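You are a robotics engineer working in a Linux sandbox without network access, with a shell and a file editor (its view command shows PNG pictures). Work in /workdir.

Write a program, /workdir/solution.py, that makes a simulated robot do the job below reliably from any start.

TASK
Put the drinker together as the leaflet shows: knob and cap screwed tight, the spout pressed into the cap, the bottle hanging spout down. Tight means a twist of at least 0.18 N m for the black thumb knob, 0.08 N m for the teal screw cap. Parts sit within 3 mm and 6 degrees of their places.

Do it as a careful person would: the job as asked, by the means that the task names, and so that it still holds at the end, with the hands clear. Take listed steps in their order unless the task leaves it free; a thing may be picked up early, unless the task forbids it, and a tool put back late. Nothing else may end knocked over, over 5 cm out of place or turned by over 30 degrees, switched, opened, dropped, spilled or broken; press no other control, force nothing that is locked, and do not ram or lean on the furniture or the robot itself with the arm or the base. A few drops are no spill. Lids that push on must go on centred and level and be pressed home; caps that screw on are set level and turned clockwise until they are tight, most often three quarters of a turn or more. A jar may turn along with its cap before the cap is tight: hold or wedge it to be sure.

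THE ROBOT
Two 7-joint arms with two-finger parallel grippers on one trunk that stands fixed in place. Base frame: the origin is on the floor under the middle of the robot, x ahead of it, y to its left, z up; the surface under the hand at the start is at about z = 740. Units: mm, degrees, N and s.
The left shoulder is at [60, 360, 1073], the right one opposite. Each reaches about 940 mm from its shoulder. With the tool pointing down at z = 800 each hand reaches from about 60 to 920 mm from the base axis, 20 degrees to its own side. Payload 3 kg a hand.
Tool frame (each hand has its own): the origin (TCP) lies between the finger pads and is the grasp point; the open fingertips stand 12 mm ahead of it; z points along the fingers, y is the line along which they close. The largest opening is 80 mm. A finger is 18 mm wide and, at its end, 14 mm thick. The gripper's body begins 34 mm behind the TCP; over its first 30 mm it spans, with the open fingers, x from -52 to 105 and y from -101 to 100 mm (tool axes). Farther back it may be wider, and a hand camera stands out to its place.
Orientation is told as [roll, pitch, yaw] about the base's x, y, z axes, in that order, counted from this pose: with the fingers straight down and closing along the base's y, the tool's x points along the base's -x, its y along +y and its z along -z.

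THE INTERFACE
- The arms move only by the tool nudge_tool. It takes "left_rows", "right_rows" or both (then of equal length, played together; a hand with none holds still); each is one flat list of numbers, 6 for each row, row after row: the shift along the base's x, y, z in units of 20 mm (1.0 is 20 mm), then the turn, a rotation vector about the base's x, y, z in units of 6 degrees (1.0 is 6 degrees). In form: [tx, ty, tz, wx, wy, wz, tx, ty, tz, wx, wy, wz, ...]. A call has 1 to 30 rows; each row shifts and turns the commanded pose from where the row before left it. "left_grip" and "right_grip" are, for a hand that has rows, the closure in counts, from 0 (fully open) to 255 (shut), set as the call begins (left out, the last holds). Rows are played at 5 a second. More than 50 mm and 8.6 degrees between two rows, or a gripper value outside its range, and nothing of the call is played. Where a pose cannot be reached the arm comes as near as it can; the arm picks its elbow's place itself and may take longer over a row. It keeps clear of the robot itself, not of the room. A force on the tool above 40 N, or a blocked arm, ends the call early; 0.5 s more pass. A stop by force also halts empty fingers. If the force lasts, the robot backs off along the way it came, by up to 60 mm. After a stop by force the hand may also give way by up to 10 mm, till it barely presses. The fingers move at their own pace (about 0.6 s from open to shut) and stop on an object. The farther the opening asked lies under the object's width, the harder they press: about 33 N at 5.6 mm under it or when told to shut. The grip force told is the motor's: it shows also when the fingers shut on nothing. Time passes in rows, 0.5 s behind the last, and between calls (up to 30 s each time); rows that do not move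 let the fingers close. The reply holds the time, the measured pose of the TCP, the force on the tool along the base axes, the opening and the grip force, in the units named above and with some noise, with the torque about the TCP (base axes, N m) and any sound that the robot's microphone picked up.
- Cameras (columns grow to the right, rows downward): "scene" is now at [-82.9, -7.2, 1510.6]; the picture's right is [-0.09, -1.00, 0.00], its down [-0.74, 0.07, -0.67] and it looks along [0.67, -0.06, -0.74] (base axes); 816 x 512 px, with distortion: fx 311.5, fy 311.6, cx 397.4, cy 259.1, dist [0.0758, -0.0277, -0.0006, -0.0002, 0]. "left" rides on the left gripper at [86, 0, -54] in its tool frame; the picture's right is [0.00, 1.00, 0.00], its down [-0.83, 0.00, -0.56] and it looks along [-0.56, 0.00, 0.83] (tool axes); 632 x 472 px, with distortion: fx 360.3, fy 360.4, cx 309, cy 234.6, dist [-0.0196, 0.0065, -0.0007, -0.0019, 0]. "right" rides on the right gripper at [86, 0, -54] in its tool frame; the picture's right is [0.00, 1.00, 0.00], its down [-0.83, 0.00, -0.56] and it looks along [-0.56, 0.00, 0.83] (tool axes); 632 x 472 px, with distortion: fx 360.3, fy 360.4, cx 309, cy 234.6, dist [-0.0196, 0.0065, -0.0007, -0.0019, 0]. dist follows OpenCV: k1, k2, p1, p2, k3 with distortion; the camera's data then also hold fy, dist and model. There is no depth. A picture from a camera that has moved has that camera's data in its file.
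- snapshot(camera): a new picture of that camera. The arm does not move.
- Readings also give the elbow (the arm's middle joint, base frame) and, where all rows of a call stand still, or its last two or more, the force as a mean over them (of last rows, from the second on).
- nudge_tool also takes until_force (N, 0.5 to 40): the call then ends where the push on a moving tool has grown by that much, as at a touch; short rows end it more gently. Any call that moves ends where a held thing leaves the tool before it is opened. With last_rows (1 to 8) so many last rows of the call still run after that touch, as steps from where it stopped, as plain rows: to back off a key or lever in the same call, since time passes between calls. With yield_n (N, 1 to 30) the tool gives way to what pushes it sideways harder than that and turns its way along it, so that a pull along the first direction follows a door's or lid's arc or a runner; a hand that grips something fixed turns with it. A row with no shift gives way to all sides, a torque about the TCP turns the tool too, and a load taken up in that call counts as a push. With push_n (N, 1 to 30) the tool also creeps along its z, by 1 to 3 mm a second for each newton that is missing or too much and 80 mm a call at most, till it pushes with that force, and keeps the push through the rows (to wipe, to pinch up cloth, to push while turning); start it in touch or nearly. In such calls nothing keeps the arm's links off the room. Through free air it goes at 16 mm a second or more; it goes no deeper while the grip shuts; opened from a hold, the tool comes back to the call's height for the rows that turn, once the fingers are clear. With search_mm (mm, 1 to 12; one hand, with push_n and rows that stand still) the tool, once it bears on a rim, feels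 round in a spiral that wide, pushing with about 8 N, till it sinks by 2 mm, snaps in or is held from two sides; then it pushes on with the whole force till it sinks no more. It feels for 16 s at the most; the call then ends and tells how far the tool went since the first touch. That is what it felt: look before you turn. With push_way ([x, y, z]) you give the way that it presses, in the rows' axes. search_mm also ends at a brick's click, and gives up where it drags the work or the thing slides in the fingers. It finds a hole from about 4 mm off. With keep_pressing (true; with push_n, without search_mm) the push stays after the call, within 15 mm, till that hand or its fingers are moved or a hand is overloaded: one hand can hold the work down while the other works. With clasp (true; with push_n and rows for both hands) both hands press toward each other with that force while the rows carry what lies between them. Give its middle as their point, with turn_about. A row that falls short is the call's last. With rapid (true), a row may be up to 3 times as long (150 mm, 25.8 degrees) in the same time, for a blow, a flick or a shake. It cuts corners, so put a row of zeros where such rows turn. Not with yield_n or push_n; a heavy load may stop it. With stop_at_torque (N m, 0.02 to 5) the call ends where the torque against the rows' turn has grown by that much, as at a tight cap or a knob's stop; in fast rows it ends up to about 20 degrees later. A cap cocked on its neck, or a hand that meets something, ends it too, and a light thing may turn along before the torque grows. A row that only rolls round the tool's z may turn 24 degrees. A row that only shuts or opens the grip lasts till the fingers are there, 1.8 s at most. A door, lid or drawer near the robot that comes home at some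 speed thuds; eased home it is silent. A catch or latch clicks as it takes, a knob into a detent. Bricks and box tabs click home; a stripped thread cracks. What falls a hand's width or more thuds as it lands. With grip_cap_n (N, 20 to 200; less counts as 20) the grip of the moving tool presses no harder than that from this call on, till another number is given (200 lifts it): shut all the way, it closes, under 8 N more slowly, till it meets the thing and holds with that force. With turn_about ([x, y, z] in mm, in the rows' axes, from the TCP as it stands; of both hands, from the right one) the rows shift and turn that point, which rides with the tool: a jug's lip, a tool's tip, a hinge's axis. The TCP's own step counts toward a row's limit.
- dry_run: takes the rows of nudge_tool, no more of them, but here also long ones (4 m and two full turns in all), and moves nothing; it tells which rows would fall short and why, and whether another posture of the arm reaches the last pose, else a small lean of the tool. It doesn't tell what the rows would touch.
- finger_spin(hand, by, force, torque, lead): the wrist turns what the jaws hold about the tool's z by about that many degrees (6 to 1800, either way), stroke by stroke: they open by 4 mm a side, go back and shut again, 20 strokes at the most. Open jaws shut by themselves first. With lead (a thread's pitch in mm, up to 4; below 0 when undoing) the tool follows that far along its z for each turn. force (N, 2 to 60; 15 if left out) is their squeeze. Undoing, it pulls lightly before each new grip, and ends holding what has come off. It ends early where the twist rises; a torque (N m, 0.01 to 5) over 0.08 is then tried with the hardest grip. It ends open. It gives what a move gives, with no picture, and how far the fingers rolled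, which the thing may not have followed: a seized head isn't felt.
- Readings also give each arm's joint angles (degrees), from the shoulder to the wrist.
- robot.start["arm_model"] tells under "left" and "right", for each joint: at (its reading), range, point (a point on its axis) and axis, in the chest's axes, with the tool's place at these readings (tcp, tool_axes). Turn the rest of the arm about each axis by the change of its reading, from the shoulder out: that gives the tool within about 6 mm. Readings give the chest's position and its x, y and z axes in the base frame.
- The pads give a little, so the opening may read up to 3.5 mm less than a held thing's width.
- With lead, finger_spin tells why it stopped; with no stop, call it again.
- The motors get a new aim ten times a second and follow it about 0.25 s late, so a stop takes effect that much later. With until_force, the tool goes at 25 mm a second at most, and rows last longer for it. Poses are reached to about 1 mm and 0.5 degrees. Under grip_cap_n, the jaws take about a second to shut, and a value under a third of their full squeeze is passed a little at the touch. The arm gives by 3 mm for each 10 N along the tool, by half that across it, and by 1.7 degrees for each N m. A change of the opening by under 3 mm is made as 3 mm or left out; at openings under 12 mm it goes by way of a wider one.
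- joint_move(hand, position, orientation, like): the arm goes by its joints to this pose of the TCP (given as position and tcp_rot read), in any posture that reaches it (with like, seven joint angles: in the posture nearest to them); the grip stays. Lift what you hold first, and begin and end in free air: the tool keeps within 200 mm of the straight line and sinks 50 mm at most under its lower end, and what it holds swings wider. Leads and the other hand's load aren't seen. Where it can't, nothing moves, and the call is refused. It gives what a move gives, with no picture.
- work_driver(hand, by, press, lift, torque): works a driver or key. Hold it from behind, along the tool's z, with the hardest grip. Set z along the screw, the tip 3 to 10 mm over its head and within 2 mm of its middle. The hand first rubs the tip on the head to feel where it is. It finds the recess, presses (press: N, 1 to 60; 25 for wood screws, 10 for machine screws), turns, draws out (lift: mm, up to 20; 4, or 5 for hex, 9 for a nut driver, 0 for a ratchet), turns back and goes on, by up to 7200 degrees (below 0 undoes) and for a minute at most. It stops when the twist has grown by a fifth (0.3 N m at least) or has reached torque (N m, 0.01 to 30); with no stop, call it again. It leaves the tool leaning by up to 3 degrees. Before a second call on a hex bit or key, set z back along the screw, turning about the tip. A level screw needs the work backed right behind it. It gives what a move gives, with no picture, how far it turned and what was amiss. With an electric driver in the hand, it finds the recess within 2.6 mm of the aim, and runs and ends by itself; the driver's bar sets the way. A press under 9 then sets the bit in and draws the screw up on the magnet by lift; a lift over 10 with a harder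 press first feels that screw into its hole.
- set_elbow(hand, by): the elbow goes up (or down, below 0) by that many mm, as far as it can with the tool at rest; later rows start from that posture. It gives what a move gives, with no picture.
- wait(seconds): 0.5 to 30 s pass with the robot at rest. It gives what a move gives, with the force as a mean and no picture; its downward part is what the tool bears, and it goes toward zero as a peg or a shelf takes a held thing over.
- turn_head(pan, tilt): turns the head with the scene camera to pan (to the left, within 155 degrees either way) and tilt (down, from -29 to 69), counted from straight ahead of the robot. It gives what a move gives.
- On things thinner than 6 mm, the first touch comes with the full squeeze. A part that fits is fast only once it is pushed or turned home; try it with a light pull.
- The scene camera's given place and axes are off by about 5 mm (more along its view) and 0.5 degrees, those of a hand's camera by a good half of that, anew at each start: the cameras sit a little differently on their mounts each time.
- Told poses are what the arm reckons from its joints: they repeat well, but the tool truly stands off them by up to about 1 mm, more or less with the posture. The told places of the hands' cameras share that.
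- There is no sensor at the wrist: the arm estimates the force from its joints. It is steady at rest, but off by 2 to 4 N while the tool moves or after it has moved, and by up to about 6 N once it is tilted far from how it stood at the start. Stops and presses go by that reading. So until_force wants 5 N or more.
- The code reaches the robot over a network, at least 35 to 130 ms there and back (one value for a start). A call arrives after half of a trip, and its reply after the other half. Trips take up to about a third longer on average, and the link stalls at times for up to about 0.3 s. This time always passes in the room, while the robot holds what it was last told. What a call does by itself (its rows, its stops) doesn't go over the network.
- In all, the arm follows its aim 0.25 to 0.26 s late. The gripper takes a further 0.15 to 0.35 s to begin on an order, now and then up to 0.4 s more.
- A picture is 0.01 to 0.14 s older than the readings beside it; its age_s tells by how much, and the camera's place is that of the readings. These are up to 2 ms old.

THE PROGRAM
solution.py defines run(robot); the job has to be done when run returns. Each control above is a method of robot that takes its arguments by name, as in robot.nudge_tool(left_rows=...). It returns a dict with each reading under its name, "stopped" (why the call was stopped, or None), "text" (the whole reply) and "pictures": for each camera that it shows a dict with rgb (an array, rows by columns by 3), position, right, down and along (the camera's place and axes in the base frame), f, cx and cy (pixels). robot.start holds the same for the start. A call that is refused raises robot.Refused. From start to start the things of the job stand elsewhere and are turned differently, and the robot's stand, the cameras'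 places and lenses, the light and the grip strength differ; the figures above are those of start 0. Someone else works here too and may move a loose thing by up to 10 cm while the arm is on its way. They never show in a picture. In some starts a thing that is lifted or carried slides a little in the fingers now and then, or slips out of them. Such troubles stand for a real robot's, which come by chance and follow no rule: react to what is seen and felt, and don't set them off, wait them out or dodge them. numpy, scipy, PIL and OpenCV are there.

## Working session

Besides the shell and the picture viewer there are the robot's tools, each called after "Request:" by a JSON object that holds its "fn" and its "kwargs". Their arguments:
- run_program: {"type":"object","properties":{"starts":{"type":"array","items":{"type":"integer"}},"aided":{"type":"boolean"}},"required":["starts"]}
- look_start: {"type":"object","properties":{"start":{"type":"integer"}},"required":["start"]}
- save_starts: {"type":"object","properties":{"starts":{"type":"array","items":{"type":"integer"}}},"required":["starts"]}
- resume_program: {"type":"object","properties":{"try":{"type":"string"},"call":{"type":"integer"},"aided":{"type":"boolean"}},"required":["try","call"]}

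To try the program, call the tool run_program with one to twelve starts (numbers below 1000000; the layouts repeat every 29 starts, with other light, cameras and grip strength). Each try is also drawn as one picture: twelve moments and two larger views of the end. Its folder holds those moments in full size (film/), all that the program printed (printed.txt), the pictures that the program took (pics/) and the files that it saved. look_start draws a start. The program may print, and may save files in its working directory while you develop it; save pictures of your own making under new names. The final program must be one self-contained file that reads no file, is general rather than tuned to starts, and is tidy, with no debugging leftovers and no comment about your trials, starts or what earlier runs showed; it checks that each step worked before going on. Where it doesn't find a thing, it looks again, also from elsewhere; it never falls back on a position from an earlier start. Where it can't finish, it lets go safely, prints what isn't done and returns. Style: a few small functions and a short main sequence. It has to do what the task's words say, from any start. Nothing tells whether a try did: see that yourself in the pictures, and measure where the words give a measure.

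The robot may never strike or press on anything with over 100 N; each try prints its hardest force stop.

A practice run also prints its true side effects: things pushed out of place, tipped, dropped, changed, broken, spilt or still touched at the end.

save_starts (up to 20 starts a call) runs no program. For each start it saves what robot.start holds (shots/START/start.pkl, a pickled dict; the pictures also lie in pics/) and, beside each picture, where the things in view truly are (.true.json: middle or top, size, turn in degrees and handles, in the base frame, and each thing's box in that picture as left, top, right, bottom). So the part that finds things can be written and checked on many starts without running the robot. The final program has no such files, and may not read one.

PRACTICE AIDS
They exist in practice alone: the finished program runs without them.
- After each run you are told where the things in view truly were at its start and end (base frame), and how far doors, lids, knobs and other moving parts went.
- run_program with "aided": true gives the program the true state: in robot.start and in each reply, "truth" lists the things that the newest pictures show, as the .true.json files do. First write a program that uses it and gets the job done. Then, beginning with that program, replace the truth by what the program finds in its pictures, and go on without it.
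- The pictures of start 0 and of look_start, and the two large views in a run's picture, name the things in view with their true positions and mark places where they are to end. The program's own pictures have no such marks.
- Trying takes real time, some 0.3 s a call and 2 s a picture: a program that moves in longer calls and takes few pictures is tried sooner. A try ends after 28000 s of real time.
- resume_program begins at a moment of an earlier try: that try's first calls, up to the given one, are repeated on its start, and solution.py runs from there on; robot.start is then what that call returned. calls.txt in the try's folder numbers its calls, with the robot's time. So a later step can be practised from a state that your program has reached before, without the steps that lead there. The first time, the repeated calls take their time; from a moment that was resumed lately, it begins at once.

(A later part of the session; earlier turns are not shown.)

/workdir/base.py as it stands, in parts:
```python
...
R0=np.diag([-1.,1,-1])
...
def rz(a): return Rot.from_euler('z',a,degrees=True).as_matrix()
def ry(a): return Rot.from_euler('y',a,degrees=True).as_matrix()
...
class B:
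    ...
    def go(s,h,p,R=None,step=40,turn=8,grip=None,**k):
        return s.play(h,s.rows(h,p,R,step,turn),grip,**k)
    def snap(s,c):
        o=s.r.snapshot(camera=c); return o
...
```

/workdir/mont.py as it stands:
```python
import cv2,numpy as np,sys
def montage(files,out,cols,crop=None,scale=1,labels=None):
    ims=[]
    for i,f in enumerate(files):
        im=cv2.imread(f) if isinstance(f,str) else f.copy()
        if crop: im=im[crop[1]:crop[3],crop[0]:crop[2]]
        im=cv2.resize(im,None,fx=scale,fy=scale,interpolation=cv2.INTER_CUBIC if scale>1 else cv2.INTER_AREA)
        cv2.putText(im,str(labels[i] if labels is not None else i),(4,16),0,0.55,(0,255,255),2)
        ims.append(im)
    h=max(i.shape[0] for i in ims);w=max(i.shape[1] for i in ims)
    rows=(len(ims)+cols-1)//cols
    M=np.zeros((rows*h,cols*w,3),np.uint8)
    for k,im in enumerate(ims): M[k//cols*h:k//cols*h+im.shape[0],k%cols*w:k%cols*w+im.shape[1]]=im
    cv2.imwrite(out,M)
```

View /workdir/v/a.png

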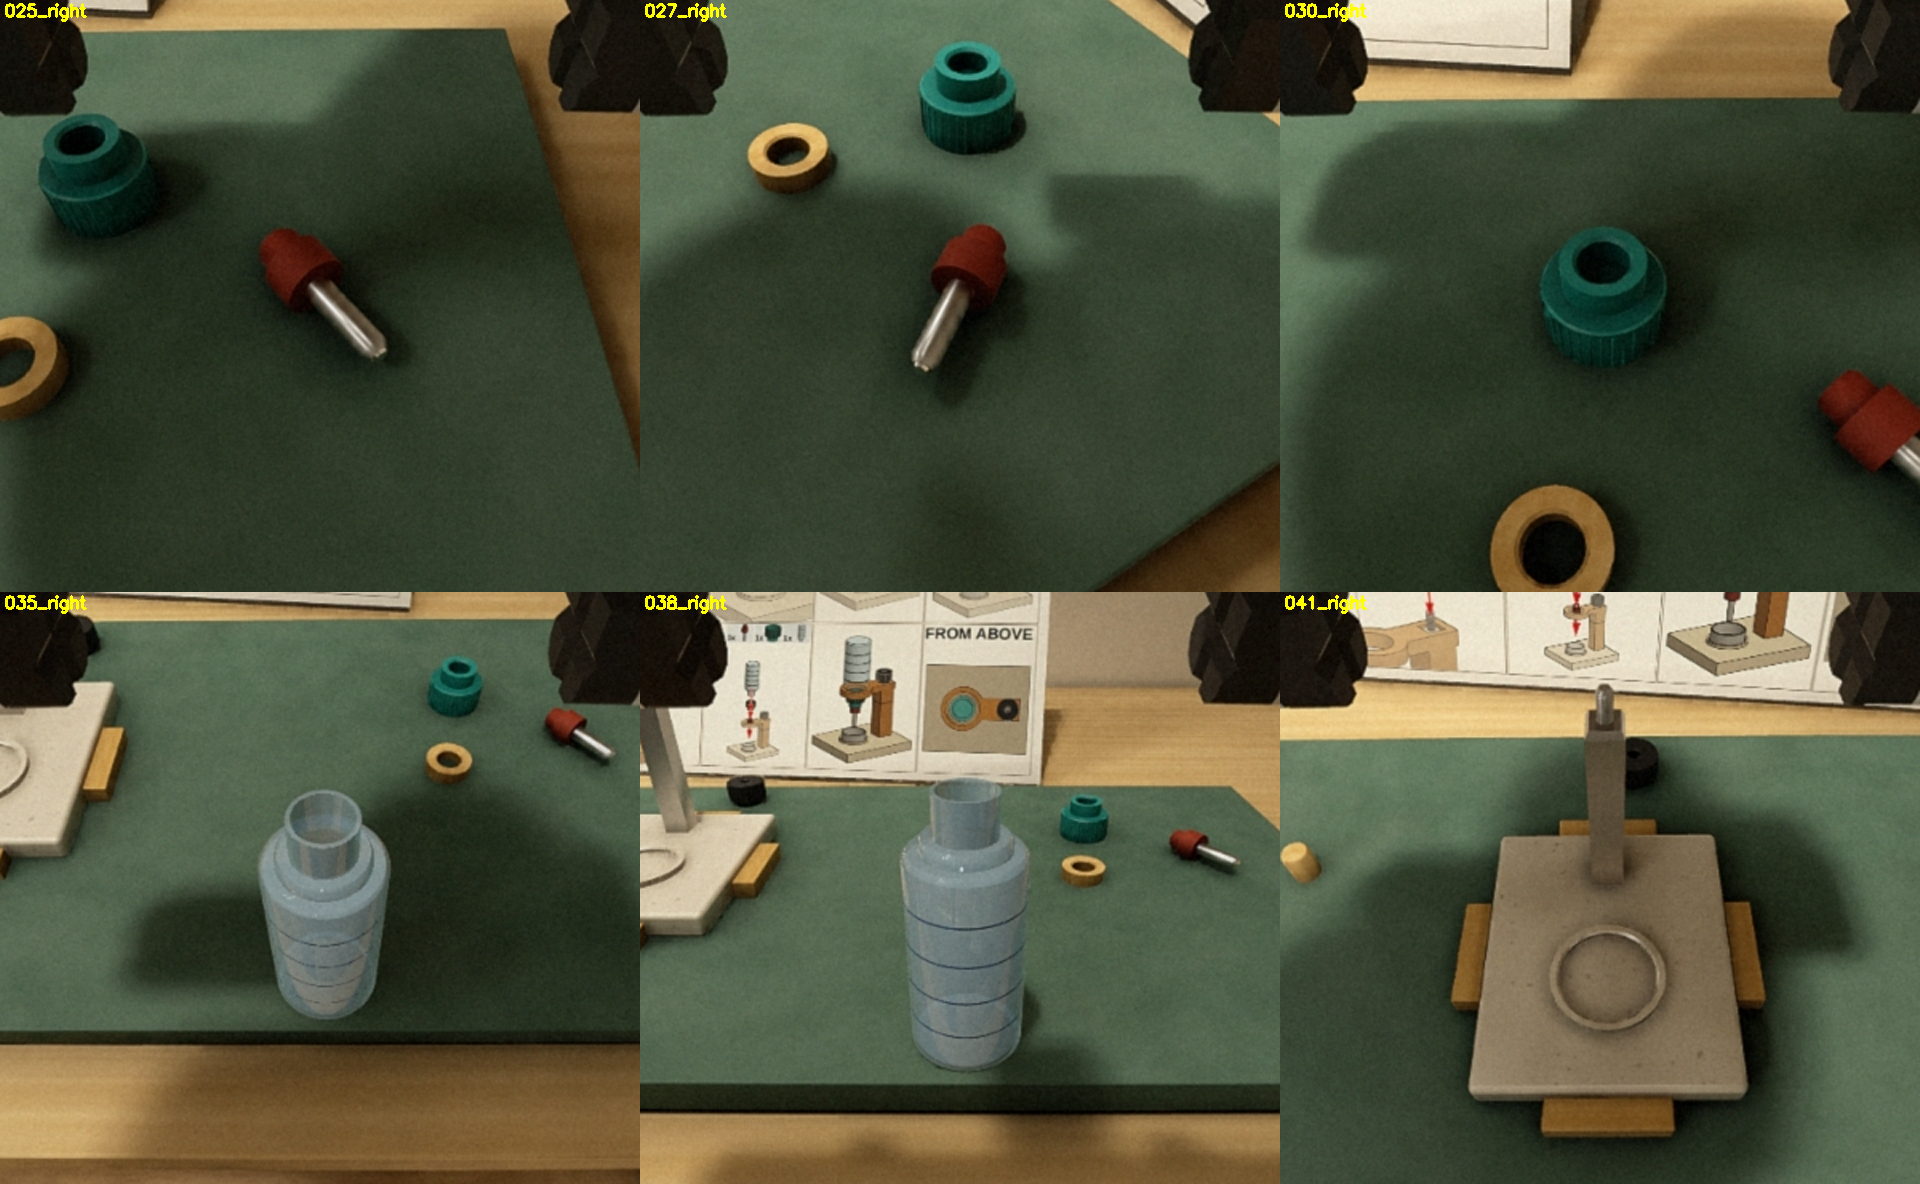

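View /workdir/v/b.png

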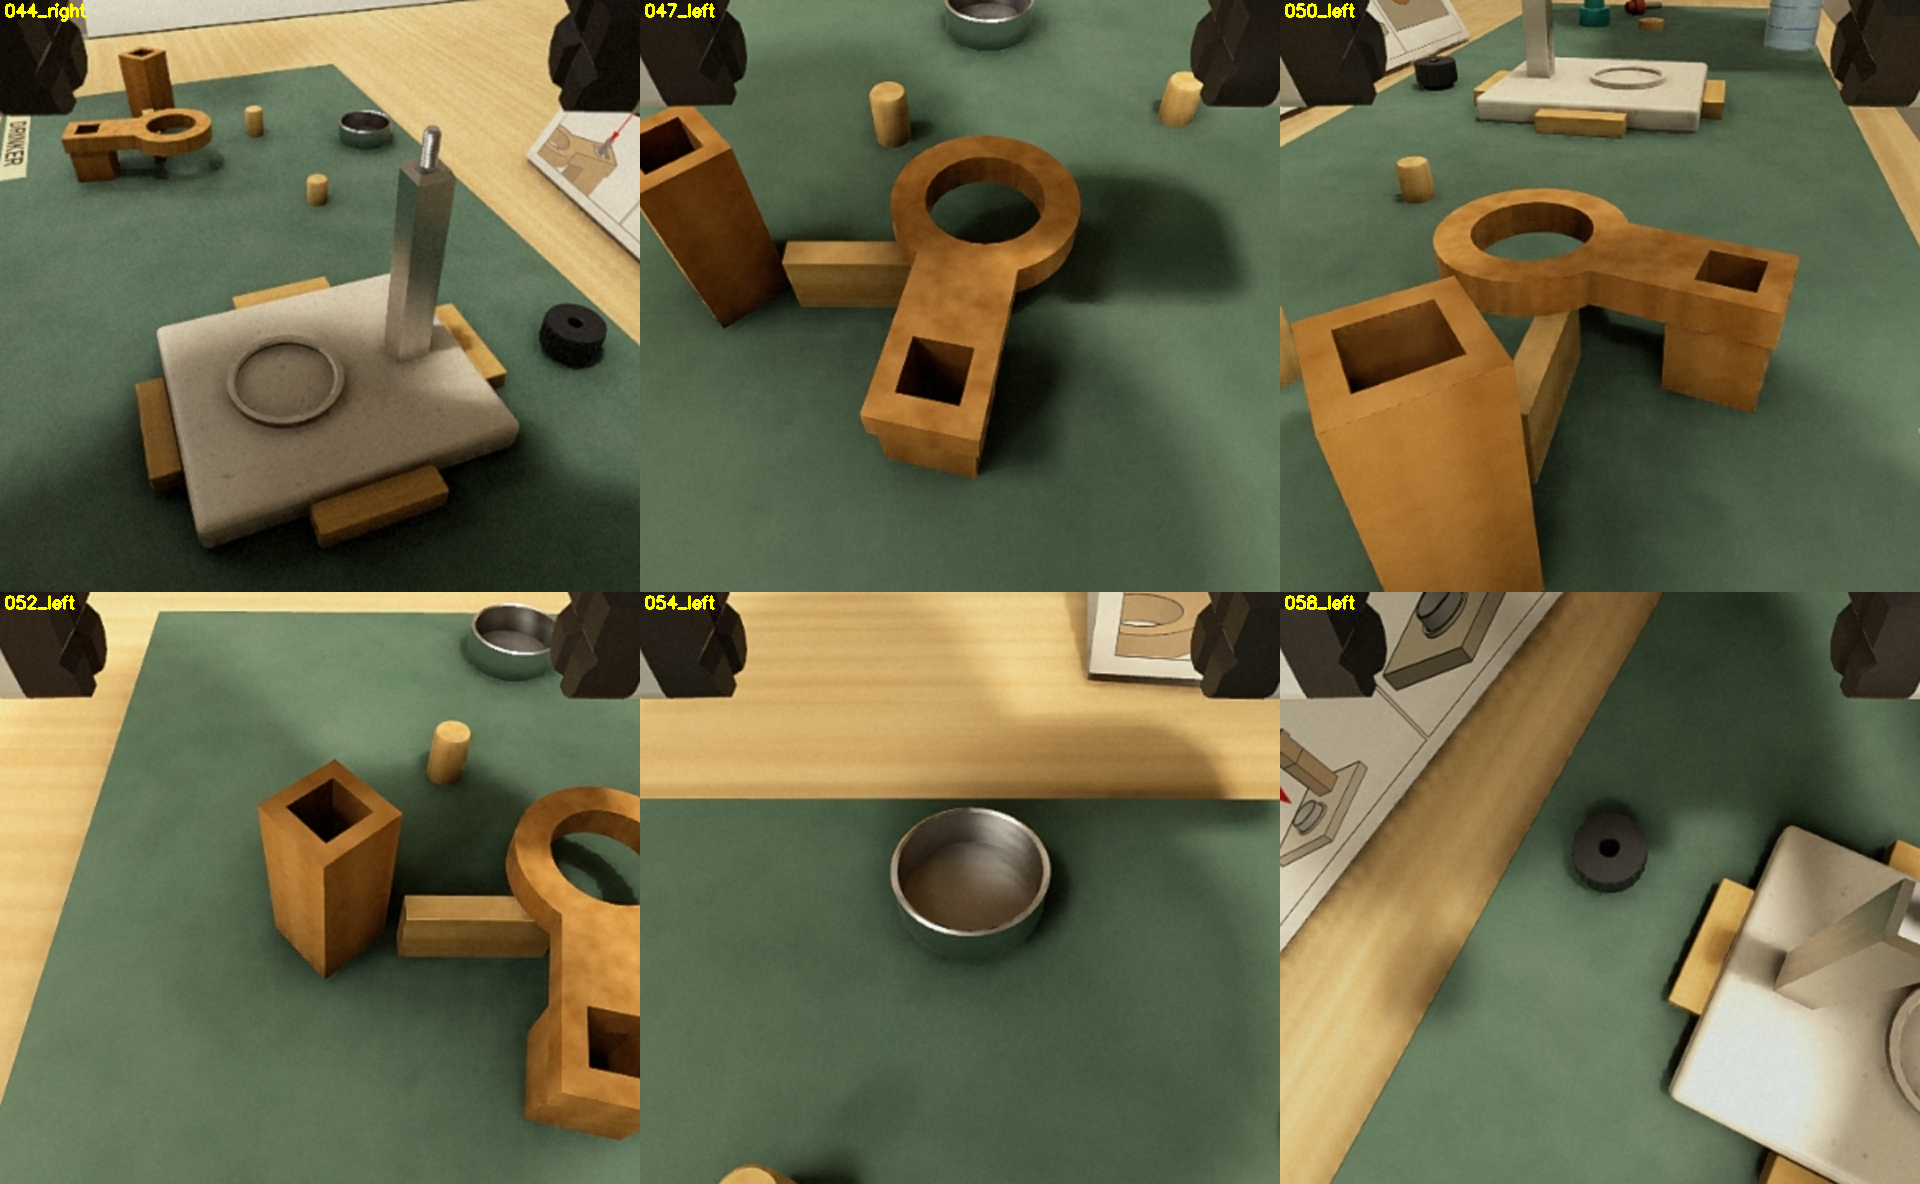

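```bash
cd /workdir; cat base.py > solution.py; cat >> solution.py <<'E'
def run(robot):
    b=B(robot)
    b.go('right',[520,-330,1080])
    b.go('left',[520,100,1080])
    R=rz(90)@ry(-56)@R0
    cam=np.array([520,-200,1140.])
    b.go('right',cam-R@np.array([86,0,-54.]),R)
    b.snap('right')
    b.go('left',[520,100,1080],rz(90)@R0); b.snap('right')
    b.go('left',[520,100,1080],rz(0)@R0,grip=255); b.snap('right'); b.snap('left')
    b.go('left',[520,100,1080],rz(-90)@R0,grip=128); b.snap('right'); b.snap('left')
    b.go('left',[520,100,1080],rz(0)@R0,grip=0)
    b.go('left',[520,30,1130],rz(0)@R0,grip=0); b.snap('right')
    b.go('left',[520,30,1130],rz(90)@R0,grip=0); b.snap('right')
    b.go('left',[520,100,1080],rz(0)@R0,grip=0)
    b.go('right',[520,-380,1080],R0)
    # back of the hand against the post, at several heights
    for z in (826,812,796,780):
        b.go('left',[530,-40,900],R0,grip=255)
        b.go('left',[530,-40,z+6],R0,step=15)
        b.go('left',[600,-40,z+6],R0,step=2,until_force=6)
        print('probe',z+6,b.last['left_position'])
        b.go('left',[530,-40,z+6],R0,step=15)
    b.go('left',[530,-40,950],R0,grip=0)
E
```

```text
(no output)
```

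Request:
{"fn": "run_program", "kwargs": {"starts": [0]}}

```text
start 0: the program ran to its end; ended at 70 s after 37 calls; force stops 1, the hardest at 40 N; side effects: none; picture: runs/005_start0/film.png
truly, at the start (base frame, mm): steel drip dish middle [686.0, 183.0, 764.0], turned -135.0 degrees; square wooden sleeve middle [541.0, 263.0, 785.0], turned 131.0 degrees; ring bracket middle [526.0, 190.0, 773.0], turned 78.0 degrees; drinker bottle middle [448.0, -219.0, 807.0], turned 101.0 degrees; black thumb knob middle [688.0, -54.0, 765.0], turned 35.0 degrees; teal screw cap middle [631.0, -295.0, 769.0], turned 88.0 degrees; steel spout middle [590.0, -360.0, 765.0], turned -142.0 degrees; drinker stand middle [573.0, -40.0, 814.0], turned -90.0 degrees; drinker kit board middle [573.0, -40.0, 759.0], turned -90.0 degrees; drinker leaflet middle [875.0, -82.0, 873.0], turned -96.0 degrees
truly, at the end (base frame, mm): steel drip dish middle [686.0, 183.0, 764.0], turned -135.0 degrees; ring bracket middle [526.0, 190.0, 773.0], turned 78.0 degrees; drinker bottle middle [448.0, -219.0, 807.0], turned 101.0 degrees; black thumb knob middle [688.0, -54.0, 765.0], turned 35.0 degrees; teal screw cap middle [631.0, -295.0, 769.0], turned 88.0 degrees; steel spout middle [589.0, -359.0, 765.0], turned 128.0 degrees; drinker stand middle [573.0, -40.0, 814.0], turned -90.0 degrees; drinker kit board middle [573.0, -40.0, 759.0], turned -90.0 degrees; drinker leaflet middle [875.0, -82.0, 873.0], turned -96.0 degrees
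, -0.8, 2.3] M [0.03, 0.37, 0.26] op 0.0 25.6 stop None
t 43.2 left [596.7, -41.3, 833.8] [-0.1, -0.2, 0.0] F [-2.4, 0.7, 4.6] M [-0.09, 0.01, 0.2] op 0.0 25.6 stop None
probe 832 [596.7, -41.3, 833.8]
t 44.8 left [531.7, -39.1, 830.5] [0.0, 0.0, 0.0] F [1.4, -0.9, 0.7] M [0.24, 0.26, 0.13] op 0.0 25.8 stop None
t 45.8 left [529.6, -40.5, 899.7] [0.0, 0.0, 0.0] F [2.1, -1.4, -0.5] M [0.1, 0.3, 0.29] op 0.0 26.1 stop None
t 47.6 left [530.7, -39.2, 818.4] [0.1, 0.1, 0.0] F [3.1, 1.8, 0.9] M [-0.43, 0.35, 0.16] op 0.0 25.7 stop None
t 51.8 left [561.0, -40.1, 819.2] [0.0, -0.2, 0.0] F [-1.7, 0.1, 1.9] M [-0.08, 0.05, 0.24] op 0.0 25.9 stop stopped in row 18 (left hand): the force on the tool changed by as much as was asked; the commanded pose now lies on the row's line, as far along as the tool got
probe 818 [561.0, -40.1, 819.2]
t 53.0 left [531.1, -39.5, 817.0] [0.0, 0.4, 0.0] F [1.9, 2.2, -0.7] M [-0.19, 0.34, 0.15] op 0.0 25.7 stop None
t 54.2 left [529.0, -40.6, 900.6] [-0.2, -0.2, 0.0] F [1.8, 1.2, 0.7] M [-0.22, 0.2, 0.03] op 0.0 26.1 stop None
t 56.2 left [530.2, -39.1, 802.1] [0.4, -0.1, 0.0] F [2.5, -0.8, 1.5] M [0.15, 0.31, 0.24] op 0.0 25.7 stop None
t 59.5 left [552.7, -39.8, 801.6] [0.4, -0.2, 0.0] F [0.4, -0.9, 1.5] M [0.06, 0.22, 0.19] op 0.0 25.8 stop stopped in row 13 (left hand): the force on the tool changed by as much as was asked; the commanded pose now lies on the row's line, as far along as the tool got
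probe 802 [552.7, -39.8, 801.6]
t 60.5 left [530.6, -39.5, 801.6] [-0.1, 0.3, 0.0] F [3.0, 0.5, 0.1] M [0.0, 0.38, 0.1] op 0.0 25.8 stop None
t 61.7 left [529.8, -39.4, 900.8] [-0.2, 0.2, 0.0] F [2.6, -1.1, 1.1] M [-0.01, 0.34, 0.04] op 0.0 25.5 stop None
t 64.2 left [529.0, -41.0, 787.4] [0.0, -0.2, 0.0] F [2.5, 2.6, 0.1] M [-0.16, 0.37, 0.18] op 0.4 0.0 stop stopped in row 8 (left hand): the force on the tool passed its limit at 40 N (the readings are from after the stop); the commanded pose is now the measured one
t 67.5 left [552.7, -41.3, 786.7] [-0.1, -0.3, 0.0] F [1.2, -1.1, -0.4] M [0.03, 0.19, 0.09] op 0.0 0.1 stop stopped in row 14 (left hand): the force on the tool changed by as much as was asked; the commanded pose now lies on the row's line, as far along as the tool got
probe 786 [552.7, -41.3, 786.7]
t 68.5 left [530.0, -39.7, 786.7] [-0.1, 0.1, 0.0] F [4.9, -0.7, 3.0] M [0.28, 0.23, 0.09] op 0.0 0.3 stop None
t 70.1 left [530.2, -40.3, 949.3] [0.3, 0.3, -0.1] F [2.4, 0.5, -0.5] M [-0.06, 0.3, 0.08] op 79.2 0.0 stop None
```

```bash
cd /workdir; ls runs/005_start0/pics/*.png | tr '\n' ' '; head -14 runs/005_start0/printed.txt | cut -c1-170; python3 -c "
from mont import *
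import glob
L=sorted(glob.glob('runs/005_start0/pics/*.png'))[3:]
f=lambda n:cv2.rotate(cv2.imread(n),cv2.ROTATE_180)
montage([f(n) for n in L],'v/a.png',3,None,1,[l[-13:-4] for l in L])
"
```

```text
runs/005_start0/pics/000_left.png runs/005_start0/pics/000_right.png runs/005_start0/pics/000_scene.png runs/005_start0/pics/005_right.png runs/005_start0/pics/007_right.png runs/005_start0/pics/010_right.png runs/005_start0/pics/011_left.png runs/005_start0/pics/013_right.png runs/005_start0/pics/014_left.png runs/005_start0/pics/018_right.png runs/005_start0/pics/021_right.png t 1.2 right [519.8, -329.7, 1079.4] [0.1, -0.1, 0.0] F [1.8, -0.3, -1.2] M [-0.05, 0.29, 0.11] op 79.9 0.0 stop None
t 2.2 left [519.5, 99.7, 1080.3] [0.1, 0.0, 0.0] F [3.5, -0.6, 1.2] M [0.14, 0.53, 0.14] op 79.9 0.1 stop None
t 5.4 right [520.3, -108.1, 1181.5] [-0.2, -56.1, 90.5] F [-1.1, -1.5, -0.8] M [-0.15, -0.04, -0.26] op 79.9 0.0 stop None
t 8.5 left [519.5, 99.6, 1080.5] [0.1, 0.0, 90.1] F [1.3, -0.4, 0.9] M [0.0, 0.16, 0.2] op 79.9 0.0 stop None
t 11.7 left [519.9, 99.6, 1080.6] [-0.3, 0.0, -0.2] F [1.7, -1.2, 1.8] M [0.05, 0.2, 0.12] op 0.0 26.5 stop None
t 14.9 left [519.2, 99.2, 1080.4] [0.2, 0.1, -90.1] F [2.6, -1.2, -0.9] M [0.06, 0.39, 0.22] op 40.0 0.1 stop None
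t 18.1 left [521.0, 101.0, 1080.4] [-0.1, -0.2, 0.2] F [1.8, 1.2, 1.3] M [-0.17, 0.24, 0.2] op 79.9 0.1 stop None
t 19.3 left [520.0, 29.8, 1130.3] [0.0, 0.2, 0.0] F [1.4, -0.9, 2.0] M [-0.06, 0.17, 0.14] op 79.9 0.2 stop None
t 25.0 left [520.2, 29.8, 1130.1] [0.0, -0.1, 90.1] F [1.6, -0.8, -0.4] M [0.0, 0.09, 0.05] op 79.9 0.0 stop None
t 28.1 left [520.7, 100.7, 1079.3] [-0.1, 0.1, -0.4] F [1.4, 1.0, 0.5] M [-0.21, 0.03, 0.21] op 79.9 0.0 stop None
t 31.3 right [519.1, -379.8, 1080.4] [-0.2, 0.0, -0.5] F [-0.2, -1.8, 0.1] M [0.14, -0.01, 0.21] op 79.9 0.1 stop None
t 33.1 left [530.3, -39.7, 899.2] [0.2, 0.2, 0.1] F [2.5, 1.5, 1.4] M [-0.06, 0.26, 0.11] op 0.0 25.3 stop None
t 34.8 left [530.0, -40.6, 832.6] [0.0, 0.1, 0.0] F [3.3, -0.8, 2.3] M [0.03, 0.37, 0.26] op 0.0 25.6 stop None
t 43.2 left [596.7, -41.3, 833.8] [-0.1, -0.2, 0.0] F [-2.4, 0.7, 4.6] M [-0.09, 0.01, 0.2] op 0.0 25.6 stop None
```

View /workdir/v/a.png

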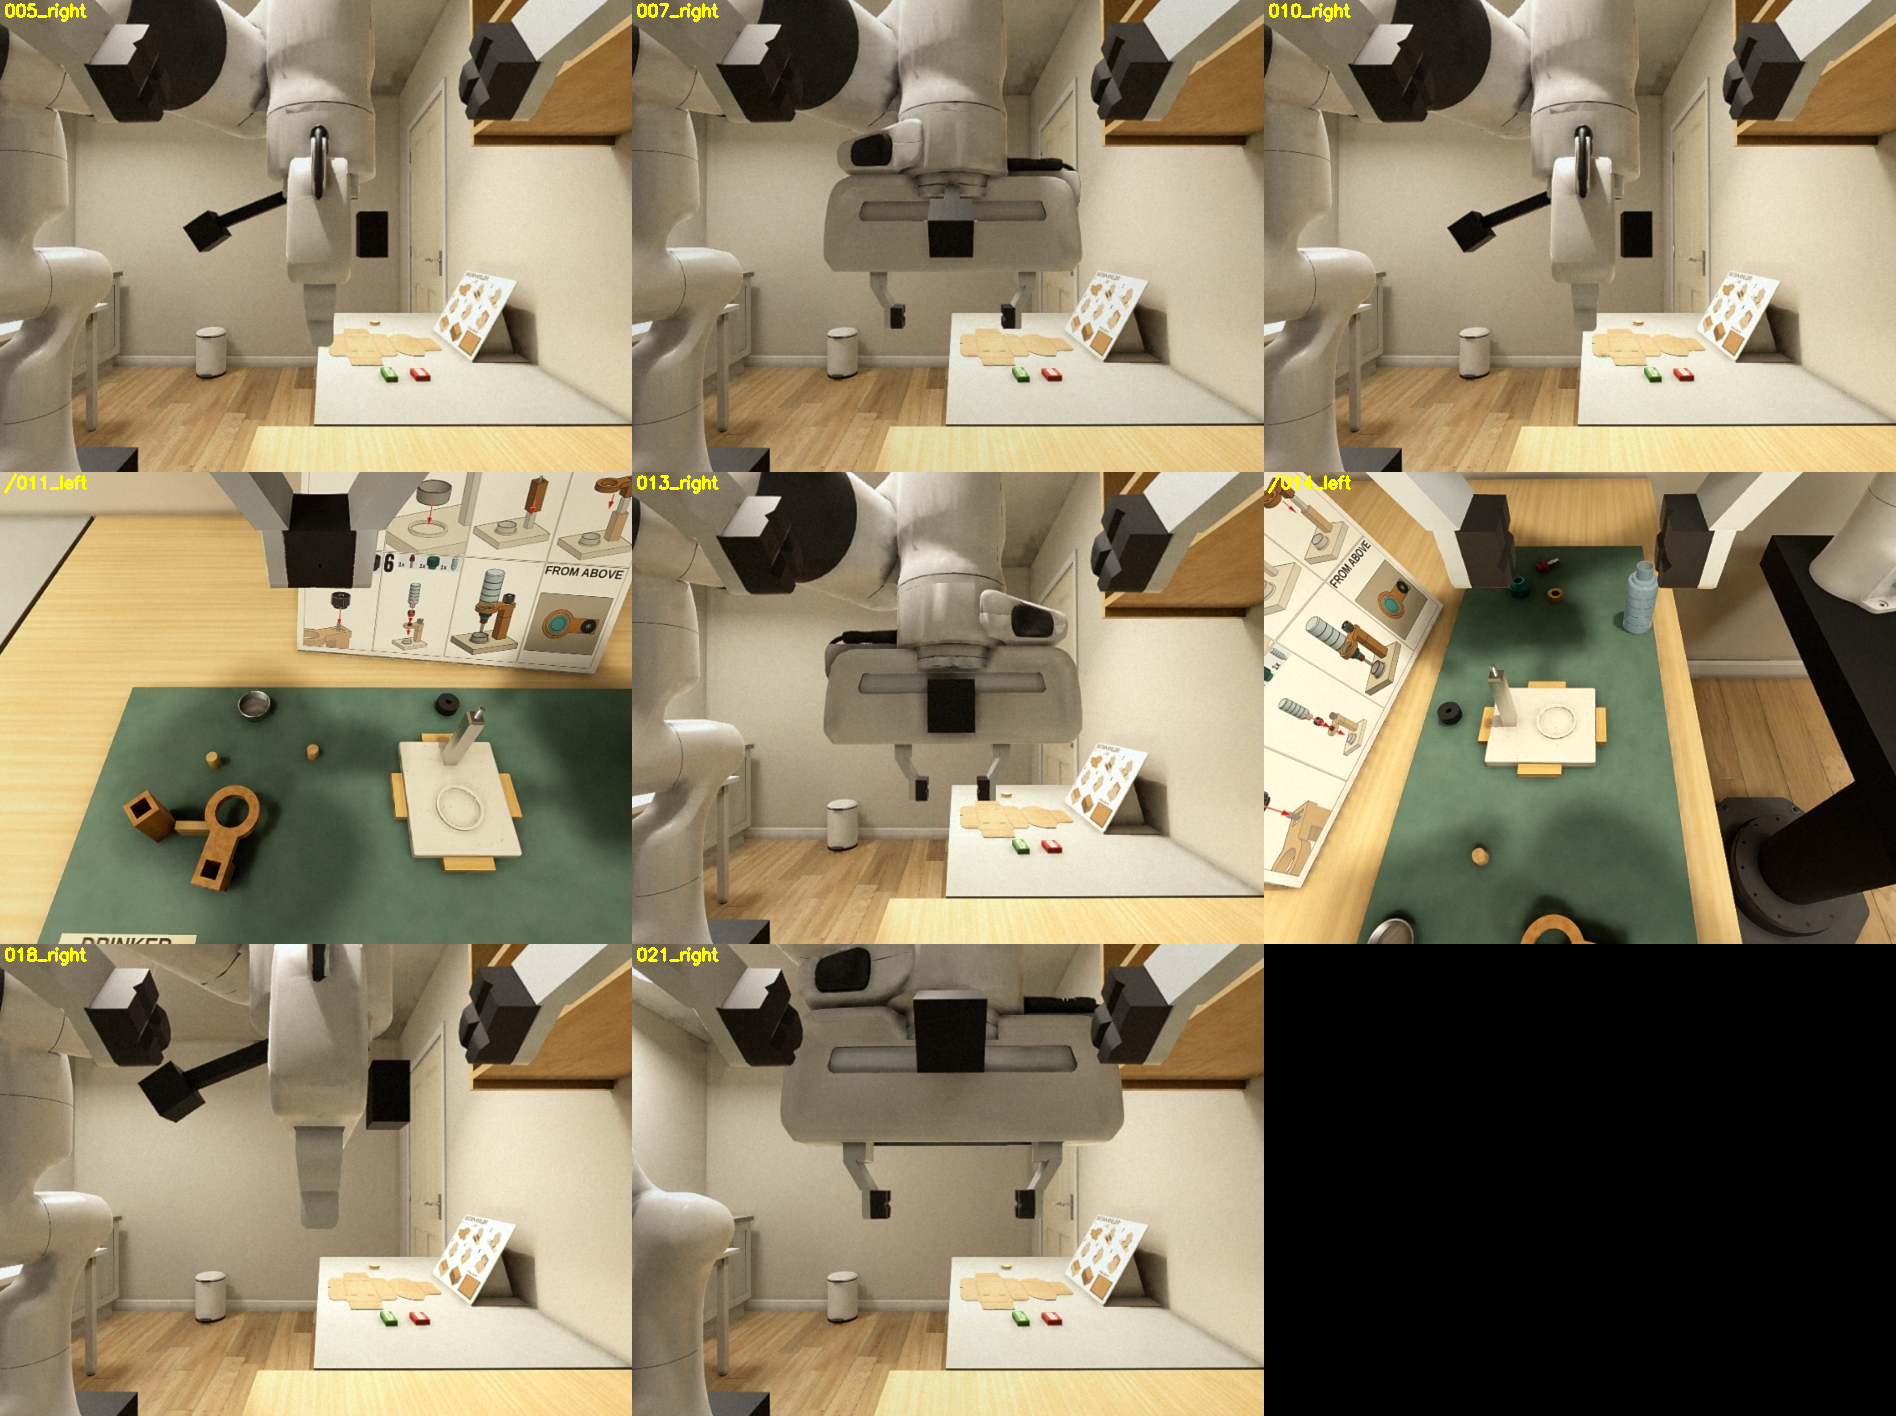

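```bash
cd /workdir; cat > dev.py <<'E'
import numpy as np, cv2, json
from base import *
from mont import montage
def load(f):
    d=json.load(open(f+'.json')); d={k:(np.array(v) if isinstance(v,list) else v) for k,v in d.items()}
    d['rgb']=cv2.imread(f+'.png')[:,:,::-1].copy(); return d
def KM(p): return np.array([[p['f'],0,p['cx']],[0,p['fy'],p['cy']],[0,0,1.]])
def proj(p,X):
    X=np.asarray(X,float).reshape(-1,3); A=np.array([p['right'],p['down'],p['along']])
    return cv2.projectPoints((X-p['position'])@A.T,np.zeros(3),np.zeros(3),KM(p),p['dist'])[0].reshape(-1,2)
def ortho(p,o,u,v,ur,vr,s=4,grid=10):
    U,V=np.meshgrid(np.arange(ur[0],ur[1],1/s),np.arange(vr[0],vr[1],1/s))
    X=np.array(o)+U[...,None]*np.array(u)+V[...,None]*np.array(v)
    q=proj(p,X).reshape(*U.shape,2).astype(np.float32)
    im=cv2.remap(p['rgb'][:,:,::-1].copy(),q[...,0],q[...,1],cv2.INTER_CUBIC)
    if grid:
        ov=im.copy()
        for a in range(int(np.ceil(ur[0]/grid))*grid,int(ur[1]),grid):
            x=int((a-ur[0])*s); cv2.line(ov,(x,0),(x,im.shape[0]),(255,255,0),1)
            if a%(2*grid)==0: cv2.putText(im,str(a),(x-8,im.shape[0]-4),0,0.4,(0,0,255),1)
        for a in range(int(np.ceil(vr[0]/grid))*grid,int(vr[1]),grid):
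            y=int((a-vr[0])*s); cv2.line(ov,(0,y),(im.shape[1],y),(255,255,0),1)
            if a%(2*grid)==0: cv2.putText(im,str(a),(0,y+4),0,0.4,(0,0,255),1)
        im=cv2.addWeighted(im,.8,ov,.2,0)
    return im
E
python3 -c "
from dev import *
P='runs/005_start0/pics/'
a=ortho(load(P+'005_right'),[519.5,99.7,1080.3],[-1,0,0],[0,0,-1],(-80,130),(-200,30),3)
b=ortho(load(P+'007_right'),[519.5,99.6,1080.5],[-1,0,0],[0,0,-1],(-120,120),(-200,30),3)
c=ortho(load(P+'021_right'),[520.2,29.8-9,1130.1],[-1,0,0],[0,0,-1],(-10,70),(-60,30),7.6,5)
d=ortho(load(P+'018_right'),[520,29.8,1130.3],[-1,0,0],[0,0,-1],(-80,130),(-200,30),3)
e=ortho(load(P+'018_right'),[520,29.8-54,1130.3],[-1,0,0],[0,0,-1],(-40,40),(-60,30),7.6,5)
f=ortho(load(P+'013_right'),[519.2,99.2-92,1080.4],[-1,0,0],[0,0,-1],(-120,120),(-200,30),3)
montage([a,b,c,d,f,e],'v/a.png',3)
"
```

```text
(no output)
```

View /workdir/v/a.png

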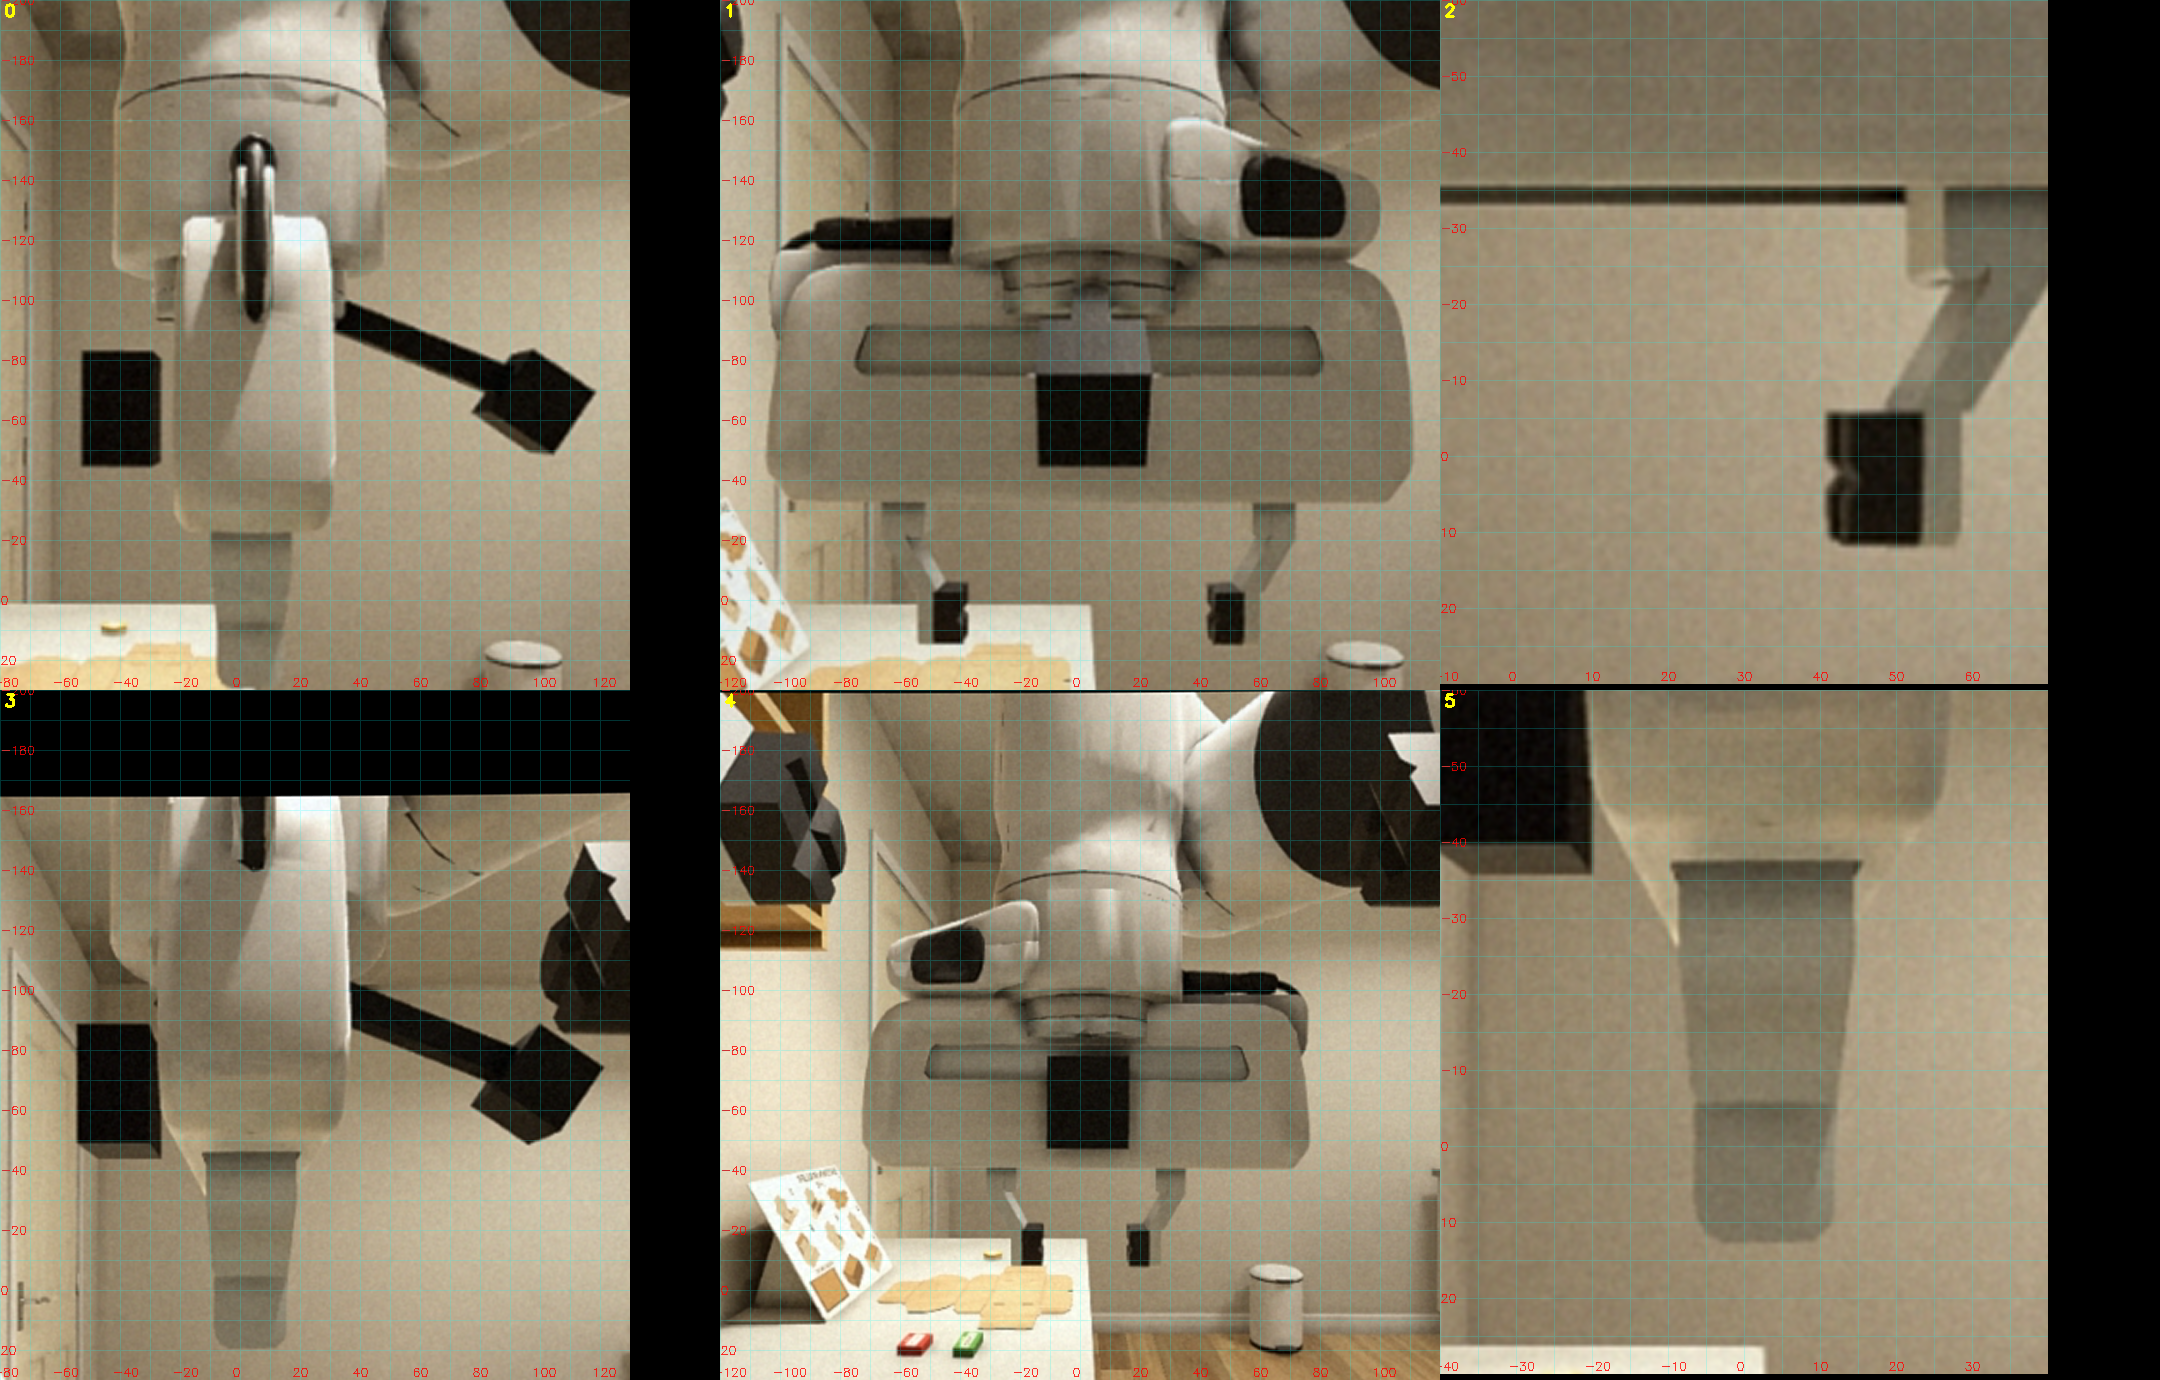

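```bash
cd /workdir; python3 -c "
from dev import *
P='runs/004_start0/pics/'
def top(n,c,r,s,yaw=0,grid=5):
    u=rz(yaw)@[1,0,0]; v=rz(yaw)@[0,-1,0]
    p=load(P+n); p['rgb']=(255*(p['rgb']/255.)**0.7).astype(np.uint8)
    return ortho(p,c,u,v,(-r,r),(-r,r),s,grid)
def side(n,c,r,s,h,grid=5):
    p=load(P+n); p['rgb']=(255*(p['rgb']/255.)**0.7).astype(np.uint8)
    d=np.array(c)-p['position']; d[2]=0; d/=np.linalg.norm(d)
    return ortho(p,c,np.cross(d,[0,0,1]),[0,0,-1],(-r,r),(-h,2*r-h),s,grid)
L=[top('047_left',[526,190,789],55,5.5,78-90),top('041_right',[573,-40,771],70,4.3),top('030_right',[590,-360,765.5],30,10,38-0),
side('038_right',[448,-219,757],60,5,110),top('030_right',[631,-295,781],25,12),side('044_right',[613,-40,757],65,4.6,120)]
montage(L,'v/a.png',3)
"
```

```text
(no output)
```

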